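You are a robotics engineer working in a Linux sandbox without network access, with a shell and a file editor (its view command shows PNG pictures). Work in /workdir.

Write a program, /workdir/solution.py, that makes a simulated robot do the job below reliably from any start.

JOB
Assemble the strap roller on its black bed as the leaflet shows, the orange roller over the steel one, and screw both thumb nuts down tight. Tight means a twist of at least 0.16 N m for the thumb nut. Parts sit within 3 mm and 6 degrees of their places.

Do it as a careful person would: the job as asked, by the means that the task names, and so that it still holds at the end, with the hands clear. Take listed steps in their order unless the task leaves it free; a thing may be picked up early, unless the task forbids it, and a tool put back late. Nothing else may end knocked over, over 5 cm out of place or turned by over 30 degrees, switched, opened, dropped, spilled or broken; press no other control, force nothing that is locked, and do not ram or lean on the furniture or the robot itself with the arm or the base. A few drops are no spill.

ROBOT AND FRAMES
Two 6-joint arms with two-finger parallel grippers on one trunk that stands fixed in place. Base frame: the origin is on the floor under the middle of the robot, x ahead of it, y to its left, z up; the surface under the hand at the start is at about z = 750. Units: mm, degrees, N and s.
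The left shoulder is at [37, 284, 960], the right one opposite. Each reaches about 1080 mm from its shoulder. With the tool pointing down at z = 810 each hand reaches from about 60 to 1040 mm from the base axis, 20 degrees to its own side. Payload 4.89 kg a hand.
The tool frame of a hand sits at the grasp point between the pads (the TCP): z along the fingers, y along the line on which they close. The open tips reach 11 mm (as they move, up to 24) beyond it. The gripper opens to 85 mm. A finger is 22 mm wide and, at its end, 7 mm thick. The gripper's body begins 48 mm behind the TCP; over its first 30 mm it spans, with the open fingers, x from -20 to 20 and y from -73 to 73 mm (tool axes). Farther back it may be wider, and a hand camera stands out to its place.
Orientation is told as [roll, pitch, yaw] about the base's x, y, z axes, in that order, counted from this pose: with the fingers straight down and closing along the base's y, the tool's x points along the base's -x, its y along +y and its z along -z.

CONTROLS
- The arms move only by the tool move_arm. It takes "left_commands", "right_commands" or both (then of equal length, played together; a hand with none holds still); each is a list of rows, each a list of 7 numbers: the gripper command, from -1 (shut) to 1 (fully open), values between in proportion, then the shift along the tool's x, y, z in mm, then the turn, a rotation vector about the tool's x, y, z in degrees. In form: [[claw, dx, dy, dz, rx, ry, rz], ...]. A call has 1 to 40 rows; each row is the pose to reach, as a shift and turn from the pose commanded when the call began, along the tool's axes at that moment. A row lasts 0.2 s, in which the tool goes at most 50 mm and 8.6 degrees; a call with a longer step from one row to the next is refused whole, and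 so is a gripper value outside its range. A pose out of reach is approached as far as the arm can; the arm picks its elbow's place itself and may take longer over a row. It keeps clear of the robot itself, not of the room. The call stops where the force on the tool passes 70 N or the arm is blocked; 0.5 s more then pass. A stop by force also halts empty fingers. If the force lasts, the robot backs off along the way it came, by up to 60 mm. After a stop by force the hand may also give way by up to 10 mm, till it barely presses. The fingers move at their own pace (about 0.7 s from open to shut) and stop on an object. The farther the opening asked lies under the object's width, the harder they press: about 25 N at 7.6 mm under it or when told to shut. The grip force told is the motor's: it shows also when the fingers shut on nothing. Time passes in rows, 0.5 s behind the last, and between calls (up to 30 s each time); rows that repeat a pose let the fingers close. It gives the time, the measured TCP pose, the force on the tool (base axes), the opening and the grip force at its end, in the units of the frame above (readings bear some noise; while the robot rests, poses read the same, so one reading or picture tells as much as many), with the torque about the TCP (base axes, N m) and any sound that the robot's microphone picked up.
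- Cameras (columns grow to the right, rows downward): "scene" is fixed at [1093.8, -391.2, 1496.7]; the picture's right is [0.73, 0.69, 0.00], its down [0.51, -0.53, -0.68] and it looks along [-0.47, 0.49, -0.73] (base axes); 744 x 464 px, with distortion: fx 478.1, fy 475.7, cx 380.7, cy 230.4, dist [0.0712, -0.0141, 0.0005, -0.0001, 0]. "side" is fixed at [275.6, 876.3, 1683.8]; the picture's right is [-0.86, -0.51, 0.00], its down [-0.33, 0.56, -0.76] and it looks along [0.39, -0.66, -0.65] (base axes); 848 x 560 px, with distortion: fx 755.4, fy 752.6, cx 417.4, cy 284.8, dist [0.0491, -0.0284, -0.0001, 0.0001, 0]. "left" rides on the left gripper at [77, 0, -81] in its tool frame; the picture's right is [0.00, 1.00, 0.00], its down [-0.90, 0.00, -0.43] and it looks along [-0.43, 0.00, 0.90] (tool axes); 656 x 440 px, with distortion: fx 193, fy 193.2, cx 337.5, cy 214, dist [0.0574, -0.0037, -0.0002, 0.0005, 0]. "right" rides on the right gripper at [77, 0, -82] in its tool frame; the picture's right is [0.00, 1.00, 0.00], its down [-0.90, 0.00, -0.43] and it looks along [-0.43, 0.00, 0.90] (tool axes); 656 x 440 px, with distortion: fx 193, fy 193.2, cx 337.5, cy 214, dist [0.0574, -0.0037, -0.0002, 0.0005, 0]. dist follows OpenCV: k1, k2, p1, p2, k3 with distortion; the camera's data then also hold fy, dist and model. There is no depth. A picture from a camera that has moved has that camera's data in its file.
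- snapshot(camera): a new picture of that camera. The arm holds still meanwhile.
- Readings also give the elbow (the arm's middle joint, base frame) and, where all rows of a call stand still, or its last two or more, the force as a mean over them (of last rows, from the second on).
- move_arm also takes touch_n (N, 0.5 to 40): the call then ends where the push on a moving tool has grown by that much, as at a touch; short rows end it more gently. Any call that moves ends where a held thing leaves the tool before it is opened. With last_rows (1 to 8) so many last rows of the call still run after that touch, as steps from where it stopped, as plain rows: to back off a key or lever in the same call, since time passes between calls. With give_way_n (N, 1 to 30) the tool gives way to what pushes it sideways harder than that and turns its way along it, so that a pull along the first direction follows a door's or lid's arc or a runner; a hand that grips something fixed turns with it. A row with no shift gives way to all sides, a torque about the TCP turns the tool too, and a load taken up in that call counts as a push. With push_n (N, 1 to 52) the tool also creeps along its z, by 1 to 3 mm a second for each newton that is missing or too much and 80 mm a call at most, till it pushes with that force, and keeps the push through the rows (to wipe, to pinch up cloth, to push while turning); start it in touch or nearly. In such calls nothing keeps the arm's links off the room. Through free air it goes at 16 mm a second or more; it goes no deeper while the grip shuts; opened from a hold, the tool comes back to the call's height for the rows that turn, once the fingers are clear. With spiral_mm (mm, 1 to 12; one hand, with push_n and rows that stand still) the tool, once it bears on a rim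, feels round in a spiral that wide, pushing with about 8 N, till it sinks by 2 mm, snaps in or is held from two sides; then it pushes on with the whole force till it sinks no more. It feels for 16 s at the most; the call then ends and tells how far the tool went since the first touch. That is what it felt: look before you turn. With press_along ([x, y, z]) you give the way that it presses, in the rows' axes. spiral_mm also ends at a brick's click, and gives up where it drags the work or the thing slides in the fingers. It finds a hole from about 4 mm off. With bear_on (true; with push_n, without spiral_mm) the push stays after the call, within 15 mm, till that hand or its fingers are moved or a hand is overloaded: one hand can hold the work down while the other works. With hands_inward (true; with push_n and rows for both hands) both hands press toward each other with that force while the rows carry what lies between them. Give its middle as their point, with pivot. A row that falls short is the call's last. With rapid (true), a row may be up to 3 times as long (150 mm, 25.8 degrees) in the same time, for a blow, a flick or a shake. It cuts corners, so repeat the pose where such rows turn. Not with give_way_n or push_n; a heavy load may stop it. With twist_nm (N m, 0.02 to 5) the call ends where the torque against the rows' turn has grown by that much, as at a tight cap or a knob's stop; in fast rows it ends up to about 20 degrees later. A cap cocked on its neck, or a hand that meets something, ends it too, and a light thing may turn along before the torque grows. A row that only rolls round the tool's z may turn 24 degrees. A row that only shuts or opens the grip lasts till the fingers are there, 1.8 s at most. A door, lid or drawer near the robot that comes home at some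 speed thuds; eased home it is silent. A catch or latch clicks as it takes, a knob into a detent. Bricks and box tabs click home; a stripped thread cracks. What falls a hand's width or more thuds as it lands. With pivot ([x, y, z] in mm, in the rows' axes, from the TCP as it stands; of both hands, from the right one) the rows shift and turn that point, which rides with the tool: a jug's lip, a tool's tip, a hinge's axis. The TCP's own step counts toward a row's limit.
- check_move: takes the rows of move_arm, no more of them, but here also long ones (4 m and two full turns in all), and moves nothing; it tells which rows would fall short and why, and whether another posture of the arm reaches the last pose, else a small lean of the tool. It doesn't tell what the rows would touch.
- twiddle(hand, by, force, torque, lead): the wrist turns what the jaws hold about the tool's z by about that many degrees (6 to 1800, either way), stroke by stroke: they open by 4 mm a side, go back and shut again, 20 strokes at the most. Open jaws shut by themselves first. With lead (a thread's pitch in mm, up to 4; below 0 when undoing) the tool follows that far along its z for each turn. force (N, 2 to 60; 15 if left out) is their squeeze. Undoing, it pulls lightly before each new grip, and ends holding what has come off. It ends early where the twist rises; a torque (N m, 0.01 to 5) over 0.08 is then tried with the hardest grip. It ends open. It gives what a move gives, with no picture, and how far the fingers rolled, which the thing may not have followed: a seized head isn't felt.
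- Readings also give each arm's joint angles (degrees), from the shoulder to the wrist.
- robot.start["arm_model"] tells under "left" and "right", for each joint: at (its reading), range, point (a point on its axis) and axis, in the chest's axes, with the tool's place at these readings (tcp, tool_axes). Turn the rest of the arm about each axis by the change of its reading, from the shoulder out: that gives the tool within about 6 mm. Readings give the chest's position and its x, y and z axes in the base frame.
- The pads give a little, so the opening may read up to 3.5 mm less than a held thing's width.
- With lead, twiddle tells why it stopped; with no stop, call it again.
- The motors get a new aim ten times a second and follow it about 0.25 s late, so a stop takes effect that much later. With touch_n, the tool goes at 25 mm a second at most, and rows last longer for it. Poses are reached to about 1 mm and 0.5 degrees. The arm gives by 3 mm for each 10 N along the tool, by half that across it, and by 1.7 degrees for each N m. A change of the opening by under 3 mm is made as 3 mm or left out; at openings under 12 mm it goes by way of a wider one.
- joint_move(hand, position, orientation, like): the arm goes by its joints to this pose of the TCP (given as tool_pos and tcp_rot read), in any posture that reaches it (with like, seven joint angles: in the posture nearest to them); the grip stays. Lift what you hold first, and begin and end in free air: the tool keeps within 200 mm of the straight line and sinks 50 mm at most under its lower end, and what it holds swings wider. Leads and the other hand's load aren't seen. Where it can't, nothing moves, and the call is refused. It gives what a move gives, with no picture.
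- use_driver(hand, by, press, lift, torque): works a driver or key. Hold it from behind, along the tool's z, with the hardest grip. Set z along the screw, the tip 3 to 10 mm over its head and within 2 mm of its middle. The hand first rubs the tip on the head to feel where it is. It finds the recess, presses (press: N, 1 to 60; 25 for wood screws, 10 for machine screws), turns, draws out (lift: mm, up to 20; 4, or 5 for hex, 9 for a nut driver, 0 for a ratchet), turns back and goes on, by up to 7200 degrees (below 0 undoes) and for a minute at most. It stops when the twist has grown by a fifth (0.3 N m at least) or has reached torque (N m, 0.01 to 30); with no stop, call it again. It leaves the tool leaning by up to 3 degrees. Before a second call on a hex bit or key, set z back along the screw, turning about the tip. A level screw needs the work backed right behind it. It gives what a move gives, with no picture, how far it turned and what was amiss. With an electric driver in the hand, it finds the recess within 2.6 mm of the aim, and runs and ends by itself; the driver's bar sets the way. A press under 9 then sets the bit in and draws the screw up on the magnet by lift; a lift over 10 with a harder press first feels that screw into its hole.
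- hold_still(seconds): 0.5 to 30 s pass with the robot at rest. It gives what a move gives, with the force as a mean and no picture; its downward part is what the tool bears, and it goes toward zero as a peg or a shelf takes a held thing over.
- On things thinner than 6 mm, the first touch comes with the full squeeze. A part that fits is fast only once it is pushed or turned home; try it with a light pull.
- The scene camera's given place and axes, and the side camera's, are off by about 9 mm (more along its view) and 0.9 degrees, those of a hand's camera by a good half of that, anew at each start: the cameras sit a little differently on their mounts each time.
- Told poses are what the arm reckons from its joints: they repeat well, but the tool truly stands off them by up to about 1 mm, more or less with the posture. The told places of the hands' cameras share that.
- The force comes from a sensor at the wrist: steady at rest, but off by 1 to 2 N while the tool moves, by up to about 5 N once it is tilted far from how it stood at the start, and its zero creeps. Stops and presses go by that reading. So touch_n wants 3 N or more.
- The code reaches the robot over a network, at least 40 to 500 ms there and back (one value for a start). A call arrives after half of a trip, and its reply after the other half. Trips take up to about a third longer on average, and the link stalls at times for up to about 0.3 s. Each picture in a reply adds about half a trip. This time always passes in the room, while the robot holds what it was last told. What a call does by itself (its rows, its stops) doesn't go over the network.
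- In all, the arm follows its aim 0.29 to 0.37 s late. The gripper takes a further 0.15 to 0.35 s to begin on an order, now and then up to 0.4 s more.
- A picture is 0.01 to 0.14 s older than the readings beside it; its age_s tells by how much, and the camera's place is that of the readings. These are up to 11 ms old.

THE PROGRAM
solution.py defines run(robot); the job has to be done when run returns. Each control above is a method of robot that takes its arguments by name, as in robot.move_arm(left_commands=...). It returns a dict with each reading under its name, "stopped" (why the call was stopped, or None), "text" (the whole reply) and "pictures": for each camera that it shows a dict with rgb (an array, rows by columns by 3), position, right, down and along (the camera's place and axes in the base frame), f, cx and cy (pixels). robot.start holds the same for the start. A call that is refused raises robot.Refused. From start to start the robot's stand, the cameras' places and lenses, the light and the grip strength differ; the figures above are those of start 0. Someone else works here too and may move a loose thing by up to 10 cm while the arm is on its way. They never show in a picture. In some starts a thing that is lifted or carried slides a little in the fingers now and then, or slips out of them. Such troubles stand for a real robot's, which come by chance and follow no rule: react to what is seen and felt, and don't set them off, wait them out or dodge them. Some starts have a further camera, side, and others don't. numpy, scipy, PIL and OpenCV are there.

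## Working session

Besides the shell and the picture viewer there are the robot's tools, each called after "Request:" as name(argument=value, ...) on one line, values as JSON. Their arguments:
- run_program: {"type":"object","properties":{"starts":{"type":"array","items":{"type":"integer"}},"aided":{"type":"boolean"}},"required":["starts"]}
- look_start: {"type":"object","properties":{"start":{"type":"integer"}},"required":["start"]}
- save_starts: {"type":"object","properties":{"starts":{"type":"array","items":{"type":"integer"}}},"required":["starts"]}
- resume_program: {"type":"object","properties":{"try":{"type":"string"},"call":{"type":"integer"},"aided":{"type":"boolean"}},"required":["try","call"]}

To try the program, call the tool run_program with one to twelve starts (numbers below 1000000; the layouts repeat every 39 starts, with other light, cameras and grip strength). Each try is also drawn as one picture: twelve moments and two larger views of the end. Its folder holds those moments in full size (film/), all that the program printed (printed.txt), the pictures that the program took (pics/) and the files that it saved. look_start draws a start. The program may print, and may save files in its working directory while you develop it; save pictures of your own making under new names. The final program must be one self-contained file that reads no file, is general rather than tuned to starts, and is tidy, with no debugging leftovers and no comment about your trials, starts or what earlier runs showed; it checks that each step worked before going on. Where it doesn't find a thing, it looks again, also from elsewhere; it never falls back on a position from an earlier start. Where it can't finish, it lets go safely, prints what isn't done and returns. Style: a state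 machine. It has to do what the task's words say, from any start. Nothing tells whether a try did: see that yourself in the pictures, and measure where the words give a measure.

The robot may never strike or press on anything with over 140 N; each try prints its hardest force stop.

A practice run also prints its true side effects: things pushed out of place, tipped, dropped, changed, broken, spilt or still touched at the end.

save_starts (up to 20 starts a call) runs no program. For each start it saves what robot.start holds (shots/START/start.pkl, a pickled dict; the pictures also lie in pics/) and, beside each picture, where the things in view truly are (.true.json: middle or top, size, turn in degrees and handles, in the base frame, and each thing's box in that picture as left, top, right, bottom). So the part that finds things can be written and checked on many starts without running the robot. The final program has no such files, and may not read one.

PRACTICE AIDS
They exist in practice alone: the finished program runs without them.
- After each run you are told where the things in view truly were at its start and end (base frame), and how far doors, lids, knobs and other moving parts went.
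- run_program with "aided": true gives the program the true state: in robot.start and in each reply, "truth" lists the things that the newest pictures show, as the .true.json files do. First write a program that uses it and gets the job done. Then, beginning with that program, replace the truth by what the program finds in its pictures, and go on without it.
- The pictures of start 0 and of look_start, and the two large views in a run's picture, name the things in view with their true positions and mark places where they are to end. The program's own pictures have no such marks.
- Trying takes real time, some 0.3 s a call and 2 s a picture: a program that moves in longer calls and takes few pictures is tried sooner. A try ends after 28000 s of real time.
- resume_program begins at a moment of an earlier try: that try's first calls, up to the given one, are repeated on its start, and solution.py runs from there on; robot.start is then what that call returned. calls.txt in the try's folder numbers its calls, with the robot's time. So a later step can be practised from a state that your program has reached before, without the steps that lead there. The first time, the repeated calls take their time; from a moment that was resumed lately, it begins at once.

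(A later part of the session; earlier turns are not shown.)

```bash
cd /workdir; cat src/p3_vision.py src/p4_hand.py
```

```text
# ---------------------------------------------------------------- seeing

ARM_ERROR = np.array([0.6, 0.6, 0.5, 0.002, 0.002, 0.002])
MOUNT_ERROR = np.array([5, 5, 6, 0.012, 0.012, 0.012])
ON_A_SURFACE = np.array([8, 8, 0.3, 0.002, 0.002, 0.2])
ANY_WAY = np.array([6, 6, 6, 0.15, 0.15, 0.15])
FINE = (1.5, 1.0, 0.8, 0.7, 0.6)
COARSE = (4, 3, 2.2) + FINE
DIRECTIONS = 8


def camera_pose(picture):
    u, _, v = np.linalg.svd(np.column_stack([picture["right"], picture["down"], picture["along"]]))
    return pose(picture["position"], u @ v)


def ramp(values, low, high):
    return np.clip((values - low) / (high - low), 0, 1)


def colour_share(rgb, colour):
    """How well pixels fit a part's colour, from 0 to 1, in light from deep shade to glare."""
    r, g, b = np.moveaxis(rgb, -1, 0)
    top = np.maximum(np.maximum(r, g), b) + 10
    if colour == "green":
        return ramp((g - r) / top, 0.0, 0.12) * ramp((g - b) / top, -0.04, 0.02)
    if colour == "blue":
        return ramp((b - r) / top, 0.1, 0.3) * ramp((b - g) / top, -0.04, 0.03)
    if colour == "orange":
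        return ramp((r - b) / top, 0.25, 0.45) * ramp((r - g) / (r - b + 10).clip(1), 0.3, 0.45)
    if colour == "brass":
        return (ramp((r - b) / top, 0.25, 0.5) * ramp((r - g) / (r - b + 10).clip(1), 0.55, 0.42)
                * ramp((r - g) / top, -0.12, -0.03))
    grey = ramp((top - 10 - np.minimum(np.minimum(r, g), b)) / top, 0.6, 0.4)
    return grey * ramp(top, 230, 170) if colour == "black" else grey


class View:
    """A picture of a hand's camera. Its fix is the twist from the told pose of the tool to the true one."""

    def __init__(self, hand, picture):
        self.hand, self.opening = hand, round(hand.opening)
        self.image = cv2.GaussianBlur(picture["rgb"].astype(np.float32), (0, 0), 0.7)
        self.focal = np.array([picture["f"], picture.get("fy", picture["f"])])
        self.centre = np.array([picture["cx"], picture["cy"]])
        self.distortion = np.array(picture.get("dist", np.zeros(5)), float)
        self.told = camera_pose(picture) @ inverse(hand.told_mount)
        self.fix = np.zeros(6)
        self.maps = {}

    @property
    def tool(self):
        return nudged(self.told, self.fix)

    @property
    def camera(self):
        return self.tool @ self.hand.mount

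    def project(self, points):
        """Pixels of points, their derivatives by the points, and which of them lie well inside the picture."""
        camera = self.camera
        local = (points - camera[:3, 3]) @ camera[:3, :3]
        depth = np.maximum(local[:, 2:], 1.0)
        flat = local[:, :2] / depth
        x, y = flat.T
        k1, k2, p1, p2, k3 = self.distortion
        r = np.minimum(x * x + y * y, 4.0)
        swell = 1 + r * (k1 + r * (k2 + r * k3))
        skew = np.c_[2 * p1 * x * y + p2 * (r + 2 * x * x), p1 * (r + 2 * y * y) + 2 * p2 * x * y]
        pixels = (flat * swell[:, None] + skew) * self.focal + self.centre
        slope = (camera[:3, :2].T - flat[:, :, None] * camera[:3, 2]) * (self.focal * swell[:, None] / depth)[:, :, None]
        inside = (depth[:, 0] > 20) & (r < 2.5) & ((pixels > 8) & (pixels < np.array(self.image.shape[1::-1]) - 8)).all(1)
        return pixels, slope, inside

    def sample(self, pixels):
        pixels = pixels.astype(np.float32)
        return cv2.remap(self.image, pixels[..., 0], pixels[..., 1], cv2.INTER_CUBIC, borderMode=cv2.BORDER_REPLICATE)

    def showing(self, thing, scene):
        """The thing's edge samples that this picture shows, and their share of those that face the camera."""
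        place, eye, shape = thing.place(self.tool), self.camera[:3, 3], thing.kind.shape
        facing = shape.seen_from(apply(inverse(place), eye))
        points = apply(place, shape.points[facing])
        inside = self.project(points)[2] & (np.linalg.norm(points - eye, axis=1) < 650)
        index, points = facing[inside], points[inside]
        screens = [hand_body(self.opening, False).at(self.tool)]
        for other in scene:
            if other is not thing and other.pose is not None and other.holder in (None, self.hand):
                screens.append(other.kind.shape.body.at(other.place(self.tool)))
        index = index[~Boxes.join(screens).hides(eye, points, 0.8)]
        return index, len(index) / max(len(facing), 1)

    def match(self, thing, index, width):
        """Looks for edges across the thing's samples: their points, pixel gradients, offsets, support and lengths."""
        place, shape = thing.place(self.tool), thing.kind.shape
        points = apply(place, shape.points[index])
        pixels, slope, _ = self.project(points)
        along = (slope @ (shape.along[index] @ place[:3, :3].T)[:, :, None])[:, :, 0]
        length = np.minimum(np.linalg.norm(along, axis=1) * shape.length[index], 4.0)
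        along = unit(along)
        across = along[:, ::-1] * [1, -1]
        steps = np.arange(-int(5 * width) - 4, int(5 * width) + 5) / 2
        line = pixels[:, None] + across[:, None] * steps[:, None]
        before, middle, after = (self.sample(line + shift * along[:, None]) for shift in (-1, 0, 1))
        profile = (before + middle + after) / 3
        rise = np.linalg.norm(profile[:, 2:] - profile[:, :-2], axis=2)
        sideways = np.linalg.norm(after - before, axis=2)[:, 2:-2] / 2
        left, peak, right = rise[:, :-2], rise[:, 1:-1], rise[:, 2:]
        found = (peak > left) & (peak >= right)
        offsets = steps[2:-2] + found * 0.25 * (left - right) / np.minimum(left - 2 * peak + right, -1e-6)
        strength = np.maximum(peak - 1.5 * sideways, 0) * 160 / (profile[:, 2:-2].max(2) + 60)
        weights = found * strength / (strength + 10) * np.exp(-offsets ** 2 / (2 * width ** 2))
        support = weights.sum(1)
        offset = (weights * offsets).sum(1) / (support + 1e-9)
        return points, (across[:, None] @ slope)[:, 0], offset, support, length

    def colour_fit(self, thing, index):
        """How well the faces next to the thing's samples have its colour."""
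        place, shape = thing.place(self.tool), thing.kind.shape
        rays = unit(apply(inverse(place), self.camera[:3, 3]) - shape.points[index])
        faces = np.where(((rays * shape.face[index]).sum(1) < (rays * shape.other_face[index]).sum(1))[:, None],
                         shape.face[index], shape.other_face[index])
        pixels = self.project(apply(place, shape.points[index] - 2.5 * faces))[0]
        return colour_share(self.sample(pixels[None])[0], thing.kind.colour).mean()


def fit(views, scene, free, widths=FINE, used=None, arm_error=ARM_ERROR, calibrate=False):
    """Moves the views, the free things and, if asked, the camera mounts until the models' edges lie on the pictures'.

    free maps a thing to the spread of its present pose; used lists the things whose edges count. Without an
    arm_error the views stay as they are.
    """
    used = [t for t in (scene if used is None else used) if t.pose is not None]
    hands = list({id(v.hand): v.hand for v in views}.values()) if calibrate else []
    moving = [] if arm_error is None else views
    column = {id(item): 6 * k for k, item in enumerate([*hands, *moving, *free])}
    starts = {thing: thing.pose for thing in free}
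    spread = np.concatenate([MOUNT_ERROR] * len(hands) + [arm_error] * len(moving) + list(free.values()))
    for turn, width in enumerate(widths):
        if turn % 3 == 0:
            shown = [(v, t, v.showing(t, scene)[0]) for v in views for t in used if t.holder in (None, v.hand)]
        errors = [h.mount_error for h in hands] + [v.fix for v in moving] + [difference(t.pose, starts[t]) for t in free]
        normal, pull = np.diag(spread ** -2.0), -np.concatenate(errors) / spread ** 2
        for view, thing, index in shown:
            if len(index) < 4:
                continue
            points, gradient, offset, support, length = view.match(thing, index, width)
            weight = support / (support + 0.15) * length / 3 / max(width, 0.7) ** 2

            def lever(frame, axes=LEVEL):
                return np.c_[gradient @ axes, np.cross(points - frame[:3, 3], gradient) @ axes]

            terms = {id(view): -lever(view.tool)} if moving and not thing.holder else {}
            if thing in free:
                terms[id(thing)] = lever(thing.place(view.tool), view.tool[:3, :3] if thing.holder else LEVEL)
            if calibrate:
                terms[id(view.hand)] = -lever(view.camera, view.camera[:3, :3])
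            if terms:
                rows = np.hstack(list(terms.values()))
                at = np.concatenate([column[key] + np.arange(6) for key in terms])
                normal[np.ix_(at, at)] += rows.T @ (rows * weight[:, None])
                pull[at] += rows.T @ (weight * offset)
        change = iter(np.linalg.solve(normal, pull).reshape(-1, 6))
        for hand in hands:
            hand.mount_error = hand.mount_error + next(change)
        for view in moving:
            view.fix = view.fix + next(change)
        for thing in free:
            thing.pose = nudged(thing.pose, next(change))


def evidence(thing, views, scene):
    """How well the pictures bear out the thing's pose, from 0 to 1; None if none of them shows enough of it."""
    scores, weights = [], []
    for view in views:
        index, share = view.showing(thing, scene)
        if share > 0.25 and len(index) >= 12:
            *_, support, length = view.match(thing, index, 0.8)
            edges = np.average(support / (support + 0.15), weights=length)
            scores.append(edges * (0.4 + 0.6 * min(1.0, view.colour_fit(thing, index) / 0.6)))
            weights.append(length.sum() * share)
    return np.average(scores, weights=weights) if scores else None


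def search_maps(view):
    """The picture without distortion, and per direction how near each pixel is to an edge that runs that way."""
    if not view.maps:
        lens = np.array([[view.focal[0], 0, view.centre[0]], [0, view.focal[1], view.centre[1]], [0, 0, 1]])
        image = cv2.undistort(view.image, lens, view.distortion)
        dx, dy = (cv2.Sobel(image, cv2.CV_32F, *order) / 8 for order in ((1, 0), (0, 1)))
        cos, sin = (dx * dx - dy * dy).sum(2), (2 * dx * dy).sum(2)
        energy = np.hypot(cos, sin) + 1e-6
        strength = np.sqrt(energy) * 160 / (image.max(2) + 60)
        strength = strength ** 2 / (strength ** 2 + 8 ** 2)
        layers = []
        for angle in np.arange(DIRECTIONS) * 2 * np.pi / DIRECTIONS:
            layer = strength * ramp((cos * np.cos(angle) + sin * np.sin(angle)) / energy, 0.45, 0.9)
            layers.append(cv2.GaussianBlur(cv2.dilate(layer.astype(np.float32), np.ones((2, 2))), (0, 0), 0.7))
        view.maps = {"image": image, "edges": np.array(layers)}
    return view.maps


def pinhole_cells(view, points, shifts):
    """Flat pixel numbers in the search maps for all points under all shifts; 0 where they leave the picture."""
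    camera = view.camera
    lens = np.array([[view.focal[0], 0, view.centre[0] + 0.5], [0, view.focal[1], view.centre[1] + 0.5], [0, 0, 1]])
    to_pixels = camera[:3, :3] @ lens.T
    base, moved = ((points - camera[:3, 3]) @ to_pixels).astype(np.float32), (shifts @ to_pixels).astype(np.float32)
    scale = 1 / np.maximum(moved[:, None, 2] + base[:, 2], 10)
    u, v = (((moved[:, None, k] + base[:, k]) * scale).astype(np.int32) for k in (0, 1))
    rows, columns = view.image.shape[:2]
    return np.where((u > 0) & (u < columns) & (v > 0) & (v < rows), v * columns + u, 0)


def covered(view, things):
    """The pixels of the search maps that the hand and the given things take up."""
    mask = np.zeros(view.image.shape[:2], np.uint8)
    boxes = Boxes.join([hand_body(view.opening, False).at(view.tool), bodies(things)])
    for middle, axes, half in zip(boxes.middle, boxes.axes, boxes.half):
        local = apply(inverse(view.camera), middle + (SIGNS * (half + 0.5)) @ axes.T)
        if local[:, 2].min() > 5:
            corners = local[:, :2] / local[:, 2:] * view.focal + view.centre
            cv2.fillConvexPoly(mask, cv2.convexHull(np.round(corners).astype(np.int32)), 1)
    mask[0, 0] = 1
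    return mask.astype(bool)


def candidates(kind, views, known, spots, turns, count):
    """The poses that match the pictures best, coarsely, among all the given spots and (turn, height) pairs."""
    shape, layers = kind.shape, []
    middle = shape.points.mean(0)
    likely, seen = np.zeros(len(spots)), np.zeros(len(spots))
    for view in views:
        maps, hidden = search_maps(view), covered(view, known)
        colour = colour_share(maps["image"], kind.colour).astype(np.float32)
        layers.append((view, np.where(hidden, 0.3, maps["edges"]).astype(np.float32).ravel(),
                       np.where(hidden, 0.4, colour).ravel()))
        cells = pinhole_cells(view, np.outer([h for _, h in (turns[0], turns[-1])], Z) + middle[2] * Z, spots)
        near = cv2.dilate(cv2.blur(colour * ~hidden, (3, 3)), np.ones((5, 5))).ravel()
        likely += near[cells].max(1)
        seen += ~hidden.ravel()[cells].all(1)
    spots = spots[(seen > 0) & (likely > 0.3 * seen)]
    tiles = np.unique(np.floor(spots / 70), axis=0, return_inverse=True)[1].ravel()
    results = []
    for tile in np.unique(tiles):
        group = spots[tiles == tile]
        centre = group.mean(0)
        nearest = sorted((layer for layer in layers if layer[0].project(centre[None])[2][0]),
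                         key=lambda layer: np.linalg.norm(layer[0].camera[:3, 3] - centre))[:3]
        for turn, height in turns if nearest else []:
            place, total, weight = pose(centre + height * Z, turn), 0.0, 0.0
            for view, edges, colour in nearest:
                eye = view.camera[:3, 3]
                index = shape.outline_from(tuple(np.round(unit(apply(inverse(place), eye)) * 8)))
                points = apply(place, shape.points[index])
                along = (view.project(points)[1] @ (shape.along[index] @ turn.T)[:, :, None])[:, :, 0]
                layer = np.round(np.arctan2(-along[:, 0], along[:, 1]) * DIRECTIONS / np.pi).astype(int) % DIRECTIONS
                inner = apply(place, (shape.points[index[::3]] + middle) / 2)
                cells = pinhole_cells(view, np.vstack([points, inner]), group - centre)
                score = edges[cells[:, :len(index)] + layer * colour.size].mean(1)
                closeness = np.linalg.norm(eye - centre) ** -2
                total = total + closeness * score * (0.4 + 0.6 * colour[cells[:, len(index):]].mean(1))
                weight += closeness
            best = np.argmax(total)
            results.append((total[best] / weight, pose(group[best] + height * Z, turn)))
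    chosen = []
    for _, place in sorted(results, key=lambda result: -result[0]):
        if all(mismatch(kind, place, other) > 6 for other in chosen):
            chosen.append(place)
            if len(chosen) == count:
                break
    return chosen


def nearest_alike(kind, place, turn):
    """The same pose of a symmetric part, told with the axes that are nearest to the given ones."""
    options = place[:3, :3] @ np.array(kind.alike or [LEVEL])
    return pose(place[:3, 3], options[np.argmax((options * turn).sum((1, 2)))])


def mismatch(kind, place, other):
    """The largest distance between matching points of a part in two poses."""
    points = kind.shape.points[::15]
    place = nearest_alike(kind, place, other[:3, :3])
    return np.linalg.norm(apply(place, points) - apply(other, points), axis=1).max()


def resting_turns(kind, rests, frame):
    """(turn, height) pairs for all headings of the given ways to rest."""
    step = np.degrees(3.5 / np.linalg.norm(kind.shape.points[:, :2], axis=1).max())
    return [(about(Z, heading) @ frame[:3, :3] @ turn, height) for turn, height, period in rests
            for heading in np.linspace(0, period, int(np.ceil(period / min(step, 15))), endpoint=False)]


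def grid(xs, ys, step):
    return np.array([(x, y, 0.0) for x in np.arange(xs[0], xs[1] + 0.1, step) for y in np.arange(ys[0], ys[1] + 0.1, step)])


def best_pose(thing, places, views, scene, spread):
    """Refines each pose against the pictures, and returns the best with its evidence. The thing keeps its own pose."""
    kept, best = thing.pose, (0.0, None)
    for place in places:
        thing.pose = place
        fit(views, scene, {thing: spread}, (2.5, 1.8, 1.3, 1.0, 0.8, 0.7), [thing], arm_error=None)
        best = max(best, (evidence(thing, views, scene) or 0.0, thing.pose), key=lambda result: result[0])
    thing.pose = kept
    return best


# ---------------------------------------------------------------- moving

REACH_MARGIN = 4.0
WRIST_LIMIT = 166.0
LEAN_LIMIT = 65.0


class Trouble(Exception):
    """A step did not go as planned."""


class Lost(Trouble):
    """The part has left the fingers."""


def shifted(place, shift):
    place = place.copy()
    place[..., :3, 3] += shift
    return place


def raised(place, height):
    return shifted(place, np.multiply.outer(height, Z))


def backed(tool, distance):
    return tool @ pose(-distance * Z)


def lean_of(place, up=1):
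    """The angle between a pose's z and the vertical."""
    return np.degrees(np.arccos(np.clip(up * place[..., 2, 2], -1, 1)))


class Hand:
    """One arm: its geometry, its camera's mount and its commands. Its poses are true ones unless called told."""

    def __init__(self, robot, name):
        self.robot, self.name = robot, name
        self.side = 1 if name == "left" else -1
        model, chest = robot.start["arm_model"][name], np.array(robot.start["chest position"])
        self.shoulder = chest + model["point"][0]
        self.read(robot.start)
        self.aim, self.asked = self.told, FULL_OPENING
        self.told_mount = inverse(self.told) @ camera_pose(robot.start["pictures"][name])
        self.mount_error, self.fix = np.zeros(6), np.zeros(6)
        self.held = None

    @property
    def mount(self):
        return self.told_mount @ nudged(np.eye(4), self.mount_error)

    @property
    def tool(self):
        return nudged(self.told, self.fix)

    def read(self, reply):
        turn = Rotation.from_euler("xyz", reply[self.name + "_tcp_rot"], degrees=True).as_matrix()
        self.told = pose(reply[self.name + "_tool_pos"], turn @ DOWN)
        self.opening = reply[self.name + "_opening"]
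        self.force = np.array(reply[self.name + "_wrist_force"])
        self.torque = np.array(reply[self.name + "_ft_torque"])
        self.reply = reply

    def wrist(self, tool):
        """Where the hand's and the forearm's ends of the wrist are, and the arm's sideways axis."""
        near = tool[..., :3, 3] - HAND_LENGTH * tool[..., :3, 2]
        x, y, _ = np.moveaxis(near - self.shoulder, -1, 0)
        heading = np.arctan2(y, x) + self.side * np.arcsin(np.minimum(1.0, SIDE_OFFSET / np.hypot(x, y)))
        sideways = np.stack([-np.sin(heading), np.cos(heading), 0 * heading], -1)
        return near, near - WRIST_OFFSET * unit(np.cross(tool[..., :3, 2], sideways)), sideways

    def reach(self, tool):
        """How much farther the arm could stretch at this pose, and how far its last joint is turned."""
        near, far, sideways = self.wrist(tool)
        span = far - self.shoulder
        stretch = np.sqrt((span ** 2).sum(-1) - (span * sideways).sum(-1) ** 2)
        x, y = (((far - near) * tool[..., :3, k]).sum(-1) for k in (0, 1))
        return UPPER_ARM + FOREARM - stretch, np.degrees(np.arctan2(y, x))

    def reaches(self, tool, margin=REACH_MARGIN):
        spare, roll = self.reach(tool)
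        return (spare >= margin) & (np.abs(roll) <= WRIST_LIMIT) & (lean_of(tool, -1) < LEAN_LIMIT)

    def inward(self, tool):
        return unit((self.shoulder - self.wrist(tool)[1]) * [1, 1, 0])

    def within_reach(self, tool):
        """The pose, drawn toward the shoulder as far as the arm's length demands."""
        for _ in range(3):
            tool = shifted(tool, self.inward(tool) * max(0.0, REACH_MARGIN - self.reach(tool)[0]))
        return tool

    def body(self, tool, opening):
        """The gripper, and where it leans far also the wrist."""
        gripper = hand_body(round(opening)).at(tool)
        if lean_of(tool, -1) < 20:
            return gripper
        near, far, sideways = self.wrist(tool)
        ahead = unit(near - far)
        return Boxes.join([gripper, Boxes([beam(near, far, sideways, 45, 45), beam(
            far - 55 * self.side * sideways, far + 180 * self.side * sideways, ahead, 50, 50)])])

    def between(self, start, goal):
        """A function that gives the poses along a straight move; the wrist turns the way that its limits allow."""
        swings, spins = [], []
        for tool in (start, goal):
            axis = np.cross(-Z, tool[:3, 2])
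            swings.append(unit(axis) * lean_of(tool, -1))
            upright = about(swings[-1], -1) @ tool[:3, :3] @ DOWN
            spins.append(np.degrees(np.arctan2(upright[1, 0], upright[0, 0])))
        rolled = self.reach(goal)[1] - self.reach(start)[1]
        spins[1] += 360 * np.round((rolled - spins[1] + spins[0]) / 360)

        def at(share):
            swing, spin, place = ((1 - share) * a + share * b for a, b in (swings, spins, (start[:3, 3], goal[:3, 3])))
            return pose(place, about(swing, 1) @ about(Z, spin) @ DOWN)

        return at, np.linalg.norm(goal[:3, 3] - start[:3, 3]), np.hypot(np.linalg.norm(swings[1] - swings[0]), spins[1] - spins[0])

    def play(self, tools, opening=None, **options):
        """Runs the poses as rows, and returns why the move was stopped, if it was."""
        self.asked = self.asked if opening is None else min(max(opening, 0.0), FULL_OPENING)
        tools = [nudged(tool, -self.fix) for tool in tools]
        for first in range(0, len(tools), 40):
            chunk = tools[first:first + 40]
            steps = [inverse(self.aim) @ tool for tool in chunk]
            rows = [np.r_[2 * self.asked / FULL_OPENING - 1, s[:3, 3], np.degrees(rotvec(s[:3, :3]))].tolist() for s in steps]
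            self.read(self.robot.move_arm(**{self.name + "_commands": rows}, **options))
            stopped, lag = self.reply["stopped"], difference(self.told, chunk[-1])
            astray = np.linalg.norm(lag[:3]) > 1.2 + 0.35 * np.linalg.norm(self.force) or np.linalg.norm(lag[3:]) > 0.02
            self.aim = self.told if stopped or astray or "push_n" in options else chunk[-1]
            self.check_grip()
            if stopped:
                return stopped
        return None

    def check_grip(self):
        left = "left the tool" in (self.reply["stopped"] or "")
        if self.held and (left or self.opening < min(width for _, width, *_ in self.held.kind.jaws) - 4):
            raise Lost("the part has left the fingers")

    @property
    def aimed(self):
        return nudged(self.aim, self.fix)

    def follow(self, way, step=None, opening=None, **options):
        """Moves through the poses in straight lines, by a step in each row, and slower at the ends and corners."""
        way, step = [self.aimed, *way], step or (22.0 if self.held else 42.0)
        legs = [self.between(start, goal) for start, goal in zip(way, way[1:])]
        marks = np.cumsum([0] + [max(length / step, angle / 6.8, 1e-3) for _, length, angle in legs])
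        headings = unit(np.diff([tool[:3, 3] for tool in way], axis=0))
        corners = marks[np.r_[True, (headings[1:] * headings[:-1]).sum(1) < 0.6, True]]
        tools, done = [], 0.0
        while done < marks[-1]:
            done = min(marks[-1], done + min(1.0, max(0.35, 6 / step) + 0.5 * np.abs(corners - done).min()))
            leg = np.searchsorted(marks, done) - 1
            tools.append(legs[leg][0]((done - marks[leg]) / (marks[leg + 1] - marks[leg])))
        return self.play(tools, opening, **options)

    def settle(self, goal):
        """Goes to a pose nearby, and makes up for what a load or friction holds the arm back."""
        self.follow([goal], 8.0)
        error = difference(goal, self.tool)
        if np.linalg.norm(error[:3]) > 0.7:
            self.play([nudged(self.aimed, error)] * 2)

    def set_fingers(self, opening):
        self.play([self.aimed] * 2, opening)

    def look(self):
        view = View(self, self.robot.snapshot(camera=self.name)["pictures"][self.name])
        view.fix = self.fix.copy()
        return view
```

```bash
cd /workdir; cat src/p5_plan.py src/p6_room.py
```

```text
# ---------------------------------------------------------------- planning

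APPROACH = 55.0      # the fingers come and go along this much of the tool's axis
LIFT = 25.0          # a part leaves its rest, and comes to it, along this much of the vertical
SLACK = 6.0          # the fingers open at least this much wider than a part
LEAST_GAP = 1.2
RELAY_COST = 6.0


@dataclass(eq=False)
class Transfer:
    """One pick and place. The grip is the tool's pose in the part's frame; the target is its seat or a rest."""
    hand: Hand
    grip: np.ndarray
    width: float
    source: np.ndarray
    target: np.ndarray
    to_seat: bool
    cost: float


def corners_of(body):
    return (body.middle[:, None] + (SIGNS * body.half[:, None]) @ body.axes.transpose(0, 2, 1)).reshape(-1, 3)


@lru_cache(maxsize=None)
def grips_for(kind):
    """The ways to hold a part: (tool's pose in the part's frame, width, cost)."""
    grips = []
    for rank, (axis, width, points, passes) in enumerate(kind.jaws):
        angles = [angle for angle in (*np.arange(-180, 180, 7.5), -3, 3) if abs(angle) <= kind.swing]
        for (i, point), (j, past), angle, sign in product(enumerate(points), enumerate(passes), angles, (1, -1)):
            z = about(axis, angle) @ (X if axis[2] else -Z)
            tool = pose(point + z * (past - tip_length(width)), np.column_stack([np.cross(sign * axis, z), sign * axis, z]))
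            if hand_body(width + 4).at(tool).gap(kind.shape.body, 2.0) > 1:
                grips.append((tool, width, 1.2 * rank + 0.8 * min(i, 1) + 0.8 * j))
    return grips


def way_out(hand, tool):
    return [hand.within_reach(backed(tool, distance)) for distance in (APPROACH / 2, APPROACH)]


def clearance(hand, tool, width, lift, obstacles, slack=SLACK):
    """The least room around the hand as it comes and goes, with and without the part. Room below counts for more."""
    gap = hand.body(raised(tool, 1.5), width + slack).gap(obstacles, 10.0)
    if gap < LEAST_GAP:
        return gap
    stations = [*((raised(tool, height), width) for height in np.linspace(0, lift, 3)),
                *((place, width + slack) for place in way_out(hand, tool))]
    return min(gap, *(hand.body(raised(place, 1.5), opening).gap(obstacles, 10.0) for place, opening in stations))


def tightness_cost(gap):
    return np.where(gap < LEAST_GAP, np.inf, 3.0 * ramp(gap, 9, LEAST_GAP) ** 2)


def posture_costs(hand, places, lifts, tools):
    """What each grip at each place costs the arm in lean, turn and stretch."""
    costs = np.full((len(places), len(tools)), np.inf)
    rows, columns = np.nonzero(-places[:, 2, :3] @ tools[:, :3, 2].T > np.cos(np.radians(LEAN_LIMIT)))
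    poses = places[rows] @ tools[columns]
    spare, roll = hand.reach(poses)
    spare = np.minimum(spare, hand.reach(raised(poses, lifts[rows]))[0])
    cost = (lean_of(poses, -1) / 22) ** 2 + (roll / 120) ** 2 + 1.5 * ramp(spare, 30, 0) ** 2
    costs[rows, columns] = np.where((spare < REACH_MARGIN) | (np.abs(roll) > WRIST_LIMIT - 8), np.inf, cost)
    return costs


def resting_places(kind, board, obstacles, near):
    """Poses on a few free spots of the board, near the given points, where a part can be set down and taken anew."""
    spots = apply(board, grid(np.add(BOARD_X, (25, -25)), np.add(BOARD_Y, (25, -25)), 12))
    above = Boxes.of(*(values[corners_of(obstacles)[:, 2].reshape(-1, 8).max(1) > board[2, 3] + 2]
                       for values in (obstacles.middle, obstacles.axes, obstacles.half)))
    room = np.array([Boxes([(spot + 30 * Z, LEVEL, (0, 0, 30))]).gap(above, 50.0) for spot in spots])
    merit = room - 0.06 * sum(np.linalg.norm(spots - point, axis=1) for point in near) - 0.1 * spots[:, 0]
    places, taken = [], []
    for spot in spots[np.argsort(-merit)]:
        if len(taken) < 6 and all(np.linalg.norm(spot - other) > 40 for other in taken):
            taken.append(spot)
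            for (turn, height, _), heading in product(kind.rests, range(0, 360, 30)):
                place = pose(spot + height * Z, about(Z, heading) @ board[:3, :3] @ turn)
                body = kind.shape.body.at(place)
                x, y, z = apply(inverse(board), corners_of(body)).T
                inside = BOARD_X[0] < x.min() and x.max() < BOARD_X[1] and BOARD_Y[0] < y.min() and y.max() < BOARD_Y[1]
                if inside and z.min() < 1 and body.gap(above, 10.0) > 8:
                    places.append(place)
    return places


def cheapest_chain(costs, first, sources, rests, seats):
    """The cheapest (place, grip) pairs that lead from a source over up to two rests to a seat, and their cost."""
    reached = first if first is not None else costs[sources].min(0)
    history, best = [], (np.inf, 0, 0)
    for relays in range(3 if len(rests) else 1):
        total = reached + costs[seats].min(0)
        best = min(best, (total.min(), relays, total.argmin()))
        if relays == 2 or not len(rests) or best[0] < reached.min() + RELAY_COST:
            break
        put = reached + costs[rests]
        taken = put.min(1)[:, None] + costs[rests] + RELAY_COST
        history.append((put.argmin(1), taken.argmin(0)))
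        reached = taken.min(0)
    cost, relays, grip = best
    chain = [(seats[costs[seats, grip].argmin()], grip)]
    for put_with, taken_from in reversed(history[:relays]):
        rest = taken_from[grip]
        chain += [(rests[rest], grip), (rests[rest], put_with[rest])]
        grip = put_with[rest]
    if first is None:
        chain.append((sources[costs[sources, grip].argmin()], grip))
    return cost, chain[::-1]


def plan_transfer(part, step, seat, hands, board, obstacles, lift=LIFT):
    """The first transfer of the best way to get the part to its seat, from where it lies or is held. None if none."""
    kind, place = part.kind, part.place()
    alike = [pose(turn=turn) for turn in kind.alike]
    groups = [[place @ turn for turn in alike], resting_places(kind, board, obstacles, (place[:3, 3], seat[:3, 3])),
              [seat @ turn for turn in alike]]
    places = np.array([p for group in groups for p in group])
    sources, rests, seats = np.split(np.arange(len(places)), np.cumsum([len(group) for group in groups])[:2])
    lifts = np.repeat([lift, LIFT, step.entry + 8], [len(group) for group in groups])
    grips = [(hand, *grip) for hand in hands for grip in grips_for(kind)]
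    if part.holder:
        grips.append((part.holder, inverse(part.pose), round(part.holder.opening), 0.0))
    tools = np.array([tool for _, tool, _, _ in grips])
    costs = np.zeros((len(places), len(grips))) + [cost / 2 for *_, cost in grips]
    for hand in hands:
        columns = [k for k, grip in enumerate(grips) if grip[0] is hand]
        costs[:, columns] += posture_costs(hand, places, lifts, tools[columns])
    if kind is NUT:
        leans = lean_of(seat @ tools, -1)
        costs[seats] += np.where(leans < 5, leans, np.inf)
    outlines = np.array([apply(tool, corners_of(hand_body(width))) for _, tool, width, _ in grips], np.float32)
    guessed = np.zeros_like(costs)
    for row in rests:
        up = places[row, 2, :3]
        guessed[row] = tightness_cost((outlines @ up.astype(np.float32)).min(1) - (kind.shape.points @ up).min() + 1.5)
    first = np.r_[np.full(len(grips) - 1, np.inf), 0.0] if part.holder else None
    total, checked = costs + guessed, set()
    for _ in range(12000):
        cost, chain = cheapest_chain(total, first, sources, rests, seats)
        if cost == np.inf:
            return None
        if checked.issuperset(chain):
            hand, tool, width, _ = grips[chain[0][1]]
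            source, target = (place, chain[0][0]) if part.holder else (places[chain[0][0]], chain[1][0])
            return Transfer(hand, tool, width, source, places[target], target in seats, cost)
        for row, column in set(chain) - checked:
            hand, tool, width, _ = grips[column]
            gap = clearance(hand, places[row] @ tool, width, lifts[row], obstacles)
            total[row, column] = costs[row, column] + tightness_cost(gap)
            checked.add((row, column))
    return None


def hump(values):
    """The least profile above the values that rises once and falls once, a little wider than they are."""
    wide = np.maximum.reduce([values, np.r_[values[1:], values[-1]], np.r_[values[0], values[:-1]]])
    return np.minimum(np.maximum.accumulate(wide), np.maximum.accumulate(wide[::-1])[::-1])


def plan_route(hand, goal, opening, obstacles):
    """Poses that lead to the goal over the obstacles and within reach; a part in the fingers stays low."""
    start, part = hand.aimed, hand.held
    at, length, angle = hand.between(start, goal)
    line = np.array([at(share) for share in np.linspace(0, 1, 2 + int(max(length / 15, angle / 8)))])
    inward = hand.inward(line)
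    lowest = min(start[2, 3], goal[2, 3])
    heights = np.full(len(line), lowest) if part else line[:, 2, 3].copy()
    draws, room = np.zeros(len(line)), 12.0 if part else 18.0

    @lru_cache(maxsize=None)
    def fault(k, height, draw):
        tool = shifted(line[k], (height - line[k, 2, 3]) * Z + draw * inward[k])
        if hand.reach(tool)[0] < REACH_MARGIN - 0.5:
            return 0.0, 6.0
        body = Boxes.join([hand.body(tool, opening)] + ([part.kind.shape.body.at(part.place(tool))] if part else []))
        return 8.0 * (body.gap(obstacles, room) < room), 0.0

    for _ in range(80):
        way = list(zip(range(len(line)), hump(heights), hump(draws)))
        faults = np.array([fault(*station) for station in way])
        if not faults.any():
            return [shifted(line[k], (height - line[k, 2, 3]) * Z + draw * inward[k]) for k, height, draw in way] + [goal]
        heights = np.where(faults[:, 0], hump(heights) + faults[:, 0], heights)
        draws = np.where(faults[:, 1], hump(draws) + faults[:, 1], draws)
    raise Trouble("no free way leads there")


def vantage(hand, point, distance, heading, tilt, obstacles):
    """A free pose, as near to the wish as the arm allows, from which the hand's camera sees the point; or None."""
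    axis = np.cross(unit((point - hand.shoulder) * [1, 1, 0]), Z)
    for lean, farther in sorted(product(range(0, 50, 4), range(0, 160, 20)), key=lambda wish: wish[0] * 4 + wish[1]):
        turn = about(axis, lean) @ about(Z, heading) @ about(Y, -tilt) @ DOWN
        tool = pose(point - turn @ apply(hand.mount, (distance + farther) * unit([0, -0.12, 1])), turn)
        if hand.reaches(tool, 10.0) and hand.body(tool, FULL_OPENING).gap(obstacles) > 22:
            return tool
    return None


# ---------------------------------------------------------------- the workplace

SURE = 0.45          # evidence from which a pose is believed
BED_SPREAD = np.array([8, 8, 1.0, 0.001, 0.001, 0.05])
IN_THE_FINGERS = np.array([3, 0.7, 3, 0.015, 0.08, 0.015])


def within(points, xs, ys):
    return (points[:, 0] > xs[0]) & (points[:, 0] < xs[1]) & (points[:, 1] > ys[0]) & (points[:, 1] < ys[1])


class Room:
    """What is known of the workplace, and the ways to find out more."""

    def __init__(self, robot):
        self.hands = [Hand(robot, "left"), Hand(robot, "right")]
        self.bed, self.board = Thing(BED), Thing(BOARD)
        self.parts = [Thing(step.kind) for step in STEPS]
        self.things = [self.bed, self.board, *self.parts]

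    def obstacles(self, but=None):
        return bodies(thing for thing in self.things if thing is not but)

    def unexplored(self):
        """The obstacles, and a layer over the whole workplace in which a part that is not found may stand."""
        layer = Boxes([block((-400, 400), (-700, 500), (-BOARD_THICK, 75))])
        return Boxes.join([self.obstacles()] + ([] if self.board.pose is None else [layer.at(self.board.pose)]))

    def go(self, hand, goal, opening=None, obstacles=None):
        obstacles = self.obstacles() if obstacles is None else obstacles
        if hand.follow(plan_route(hand, goal, max(hand.opening, opening or 0), obstacles), opening=opening):
            raise Trouble(f"the {hand.name} hand was stopped on its way")

    def park(self, hand):
        place = pose([430, 380 * hand.side, 1100], DOWN)
        if np.linalg.norm(hand.tool[:3, 3] - place[:3, 3]) > 30:
            self.go(hand, place, obstacles=self.unexplored())

    def travel(self, hand, goal, opening=None, obstacles=None):
        self.park(self.hands[hand is self.hands[0]])
        self.go(hand, goal, opening, obstacles)

    def hand_for(self, point):
        return max(self.hands, key=lambda hand: hand.reach(pose(point, DOWN))[0])

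    def view_of(self, hand, point, distance, heading=0.0, tilt=0.0):
        goal = vantage(hand, point, distance, heading, tilt, self.unexplored())
        if goal is None:
            raise Trouble("there is no place to look from")
        self.travel(hand, goal, FULL_OPENING, self.unexplored())
        return hand.look()

    def register(self, view):
        """Corrects the view, and with it the hand's pose, by the things that stand fast."""
        fit([view], self.things, {}, (2.0,) + FINE, [t for t in self.things if t.step or t not in self.parts])
        view.hand.fix = view.fix.copy()
        return view

    def look(self, hand):
        return self.register(hand.look())

    def bed_in(self, view, spots, headings):
        bed = Thing(BED)
        places = candidates(BED, [view], [], spots, [(about(Z, heading), 0.0) for heading in headings], 5)
        return best_pose(bed, places, [view], [bed], ON_A_SURFACE * [1, 1, 10, 1, 1, 1])

    def find_bed(self):
        level = TABLE_Z + BOARD_THICK
        for (x, y), spread in zip(((600, 80), (600, -120), (620, 260), (520, 0)), (30, 30, 30, 180)):
            hand = self.hand_for([x, y, level])
            self.travel(hand, pose([x, y, level + 270], about(Y, -15) @ DOWN))
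            spots = grid((x + 20, x + 420), (y - 300, y + 300), 4) + level * Z
            score, place = self.bed_in(hand.look(), spots, np.arange(-spread, spread, 3))
            if score > SURE:
                self.bed.pose = self.board.pose = pose([*place[:2, 3], level], place[:3, :3])
                return
        raise Trouble("the bed is not in sight")

    def calibrate(self):
        """Looks at the bed from all sides, and finds its pose and the cameras' mounts that agree with all views."""
        views = []
        for hand in self.hands:
            matched = 0
            for heading, tilt in ((0, 25), (80, 0), (0, -8), (-80, 0), (45, 15), (-45, 15), (110, 10), (-110, 10)):
                view = self.view_of(hand, apply(self.bed.pose, [0, 0, 45]), 240, heading, tilt)
                yaw = np.degrees(rotvec(self.bed.pose[:3, :3])[2])
                score, place = self.bed_in(view, apply(self.bed.pose, grid((-24, 24), (-24, 24), 2)), yaw + np.arange(-3, 4))
                if score > SURE:
                    view.fix = difference(self.bed.pose @ inverse(place) @ view.tool, view.told)
                    views.append(view)
                    matched += 1
                    fit(views, self.things, {self.bed: BED_SPREAD}, FINE[:3], [self.bed], calibrate=True)
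                if matched == 4:
                    break
            else:
                raise Trouble(f"the {hand.name} camera does not show the bed well enough")
        self.board.pose = self.bed.pose
        fit(views, self.things, {self.bed: BED_SPREAD, self.board: BED_SPREAD}, calibrate=True)
        return views

    def spots(self, xs, ys):
        """Places in a range of the board's frame, each on the surface that lies there: bed, board or table."""
        local = grid(xs, ys, 2.5)
        local[:, 2] = np.where(within(local, BOARD_X, BOARD_Y), 0, -BOARD_THICK)
        spots = apply(self.board.pose, local)
        spots[within(apply(inverse(self.bed.pose), spots), BED_X, BED_Y), 2] += BED_TOP
        return spots

    def locate(self, part, views, spots, rests):
        """Searches the pictures for a part that is missing, and tells whether it is found."""
        known = [t for t in self.things if t.pose is not None and t.holder is None and t is not self.board]
        places = candidates(part.kind, views, known, spots, resting_turns(part.kind, rests, self.board.pose), 6)
        places = [place for place in places if part.kind.shape.body.at(place).gap(bodies(known), 1.0) > -4]
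        score, place = best_pose(part, places, views, self.things, ON_A_SURFACE)
        if score > SURE:
            part.pose = place
        return score > SURE

    def find_parts(self, views):
        """Looks along the board, finds the parts on it, and refines the calibration with them."""
        scans = []
        for y in np.linspace(BOARD_Y[1] - 60, BOARD_Y[0] + 60, 5):
            point = apply(self.board.pose, [0, y, 10])
            scans.append(self.register(self.view_of(self.hand_for(point), point, 230)))
        spots = self.spots(BOARD_X, BOARD_Y)
        for part in sorted(self.parts, key=lambda part: part.kind.colour == "grey"):
            self.locate(part, scans, spots, part.kind.rests[:1])
        free = {part: ON_A_SURFACE for part in self.parts if part.pose is not None}
        fit(views + scans, self.things, {self.bed: BED_SPREAD / 3, self.board: BED_SPREAD / 3, **free}, calibrate=True)

    def confirm(self, part, view, spread=ON_A_SURFACE):
        """Refines a loose part's pose in a new picture; where it is no longer there, it counts as missing."""
        score, place = best_pose(part, [part.pose], [view], self.things, spread)
        part.last_seen = part.pose[:3, 3]
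        part.pose = place if score > SURE else None
        return score > SURE

    def search(self, part):
        """Looks for a missing part, first around where it was, then along the board and the table."""
        if part.last_seen is None:
            part.last_seen = self.board.pose[:3, 3]
        x, y, _ = apply(inverse(self.board.pose), part.last_seen)
        others = sorted(product((0, -150), range(250, -551, -160)), key=lambda c: np.hypot(c[0] - x, c[1] - y) - c[0])
        for x, y in [(np.clip(x, -200, 40), y), *others]:
            point = apply(self.board.pose, [x, y, 10])
            hand = self.hand_for(point)
            views = [self.register(self.view_of(hand, point, 250, heading)) for heading in (-35, 35)]
            if self.locate(part, views, self.spots((x - 130, x + 130), (y - 130, y + 130)), part.kind.rests):
                return
        raise Trouble("a part is nowhere to be seen")

    def measure_held(self, view):
        """Finds how the part sits in the fingers, also where it has slid."""
        part, tool = view.hand.held, view.tool
        expected, slides = part.place(tool), np.arange(-15, 15.1, 1.0)
        spots = expected[:3, 3] + np.array([x * tool[:3, 0] + z * tool[:3, 2] for x in slides for z in slides])
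        turns = [(about(tool[:3, 1], angle) @ expected[:3, :3], 0.0) for angle in range(-30, 31, 3)]
        places = [inverse(tool) @ place for place in candidates(part.kind, [view], [], spots, turns, 3)]
        score, place = best_pose(part, [part.pose], [view], self.things, IN_THE_FINGERS)
        other_score, other = best_pose(part, places, [view], self.things, IN_THE_FINGERS)
        if other_score > score + 0.05:
            score, place = other_score, other
        if score < SURE:
            raise Trouble("the part cannot be made out in the fingers")
        part.pose = place
```

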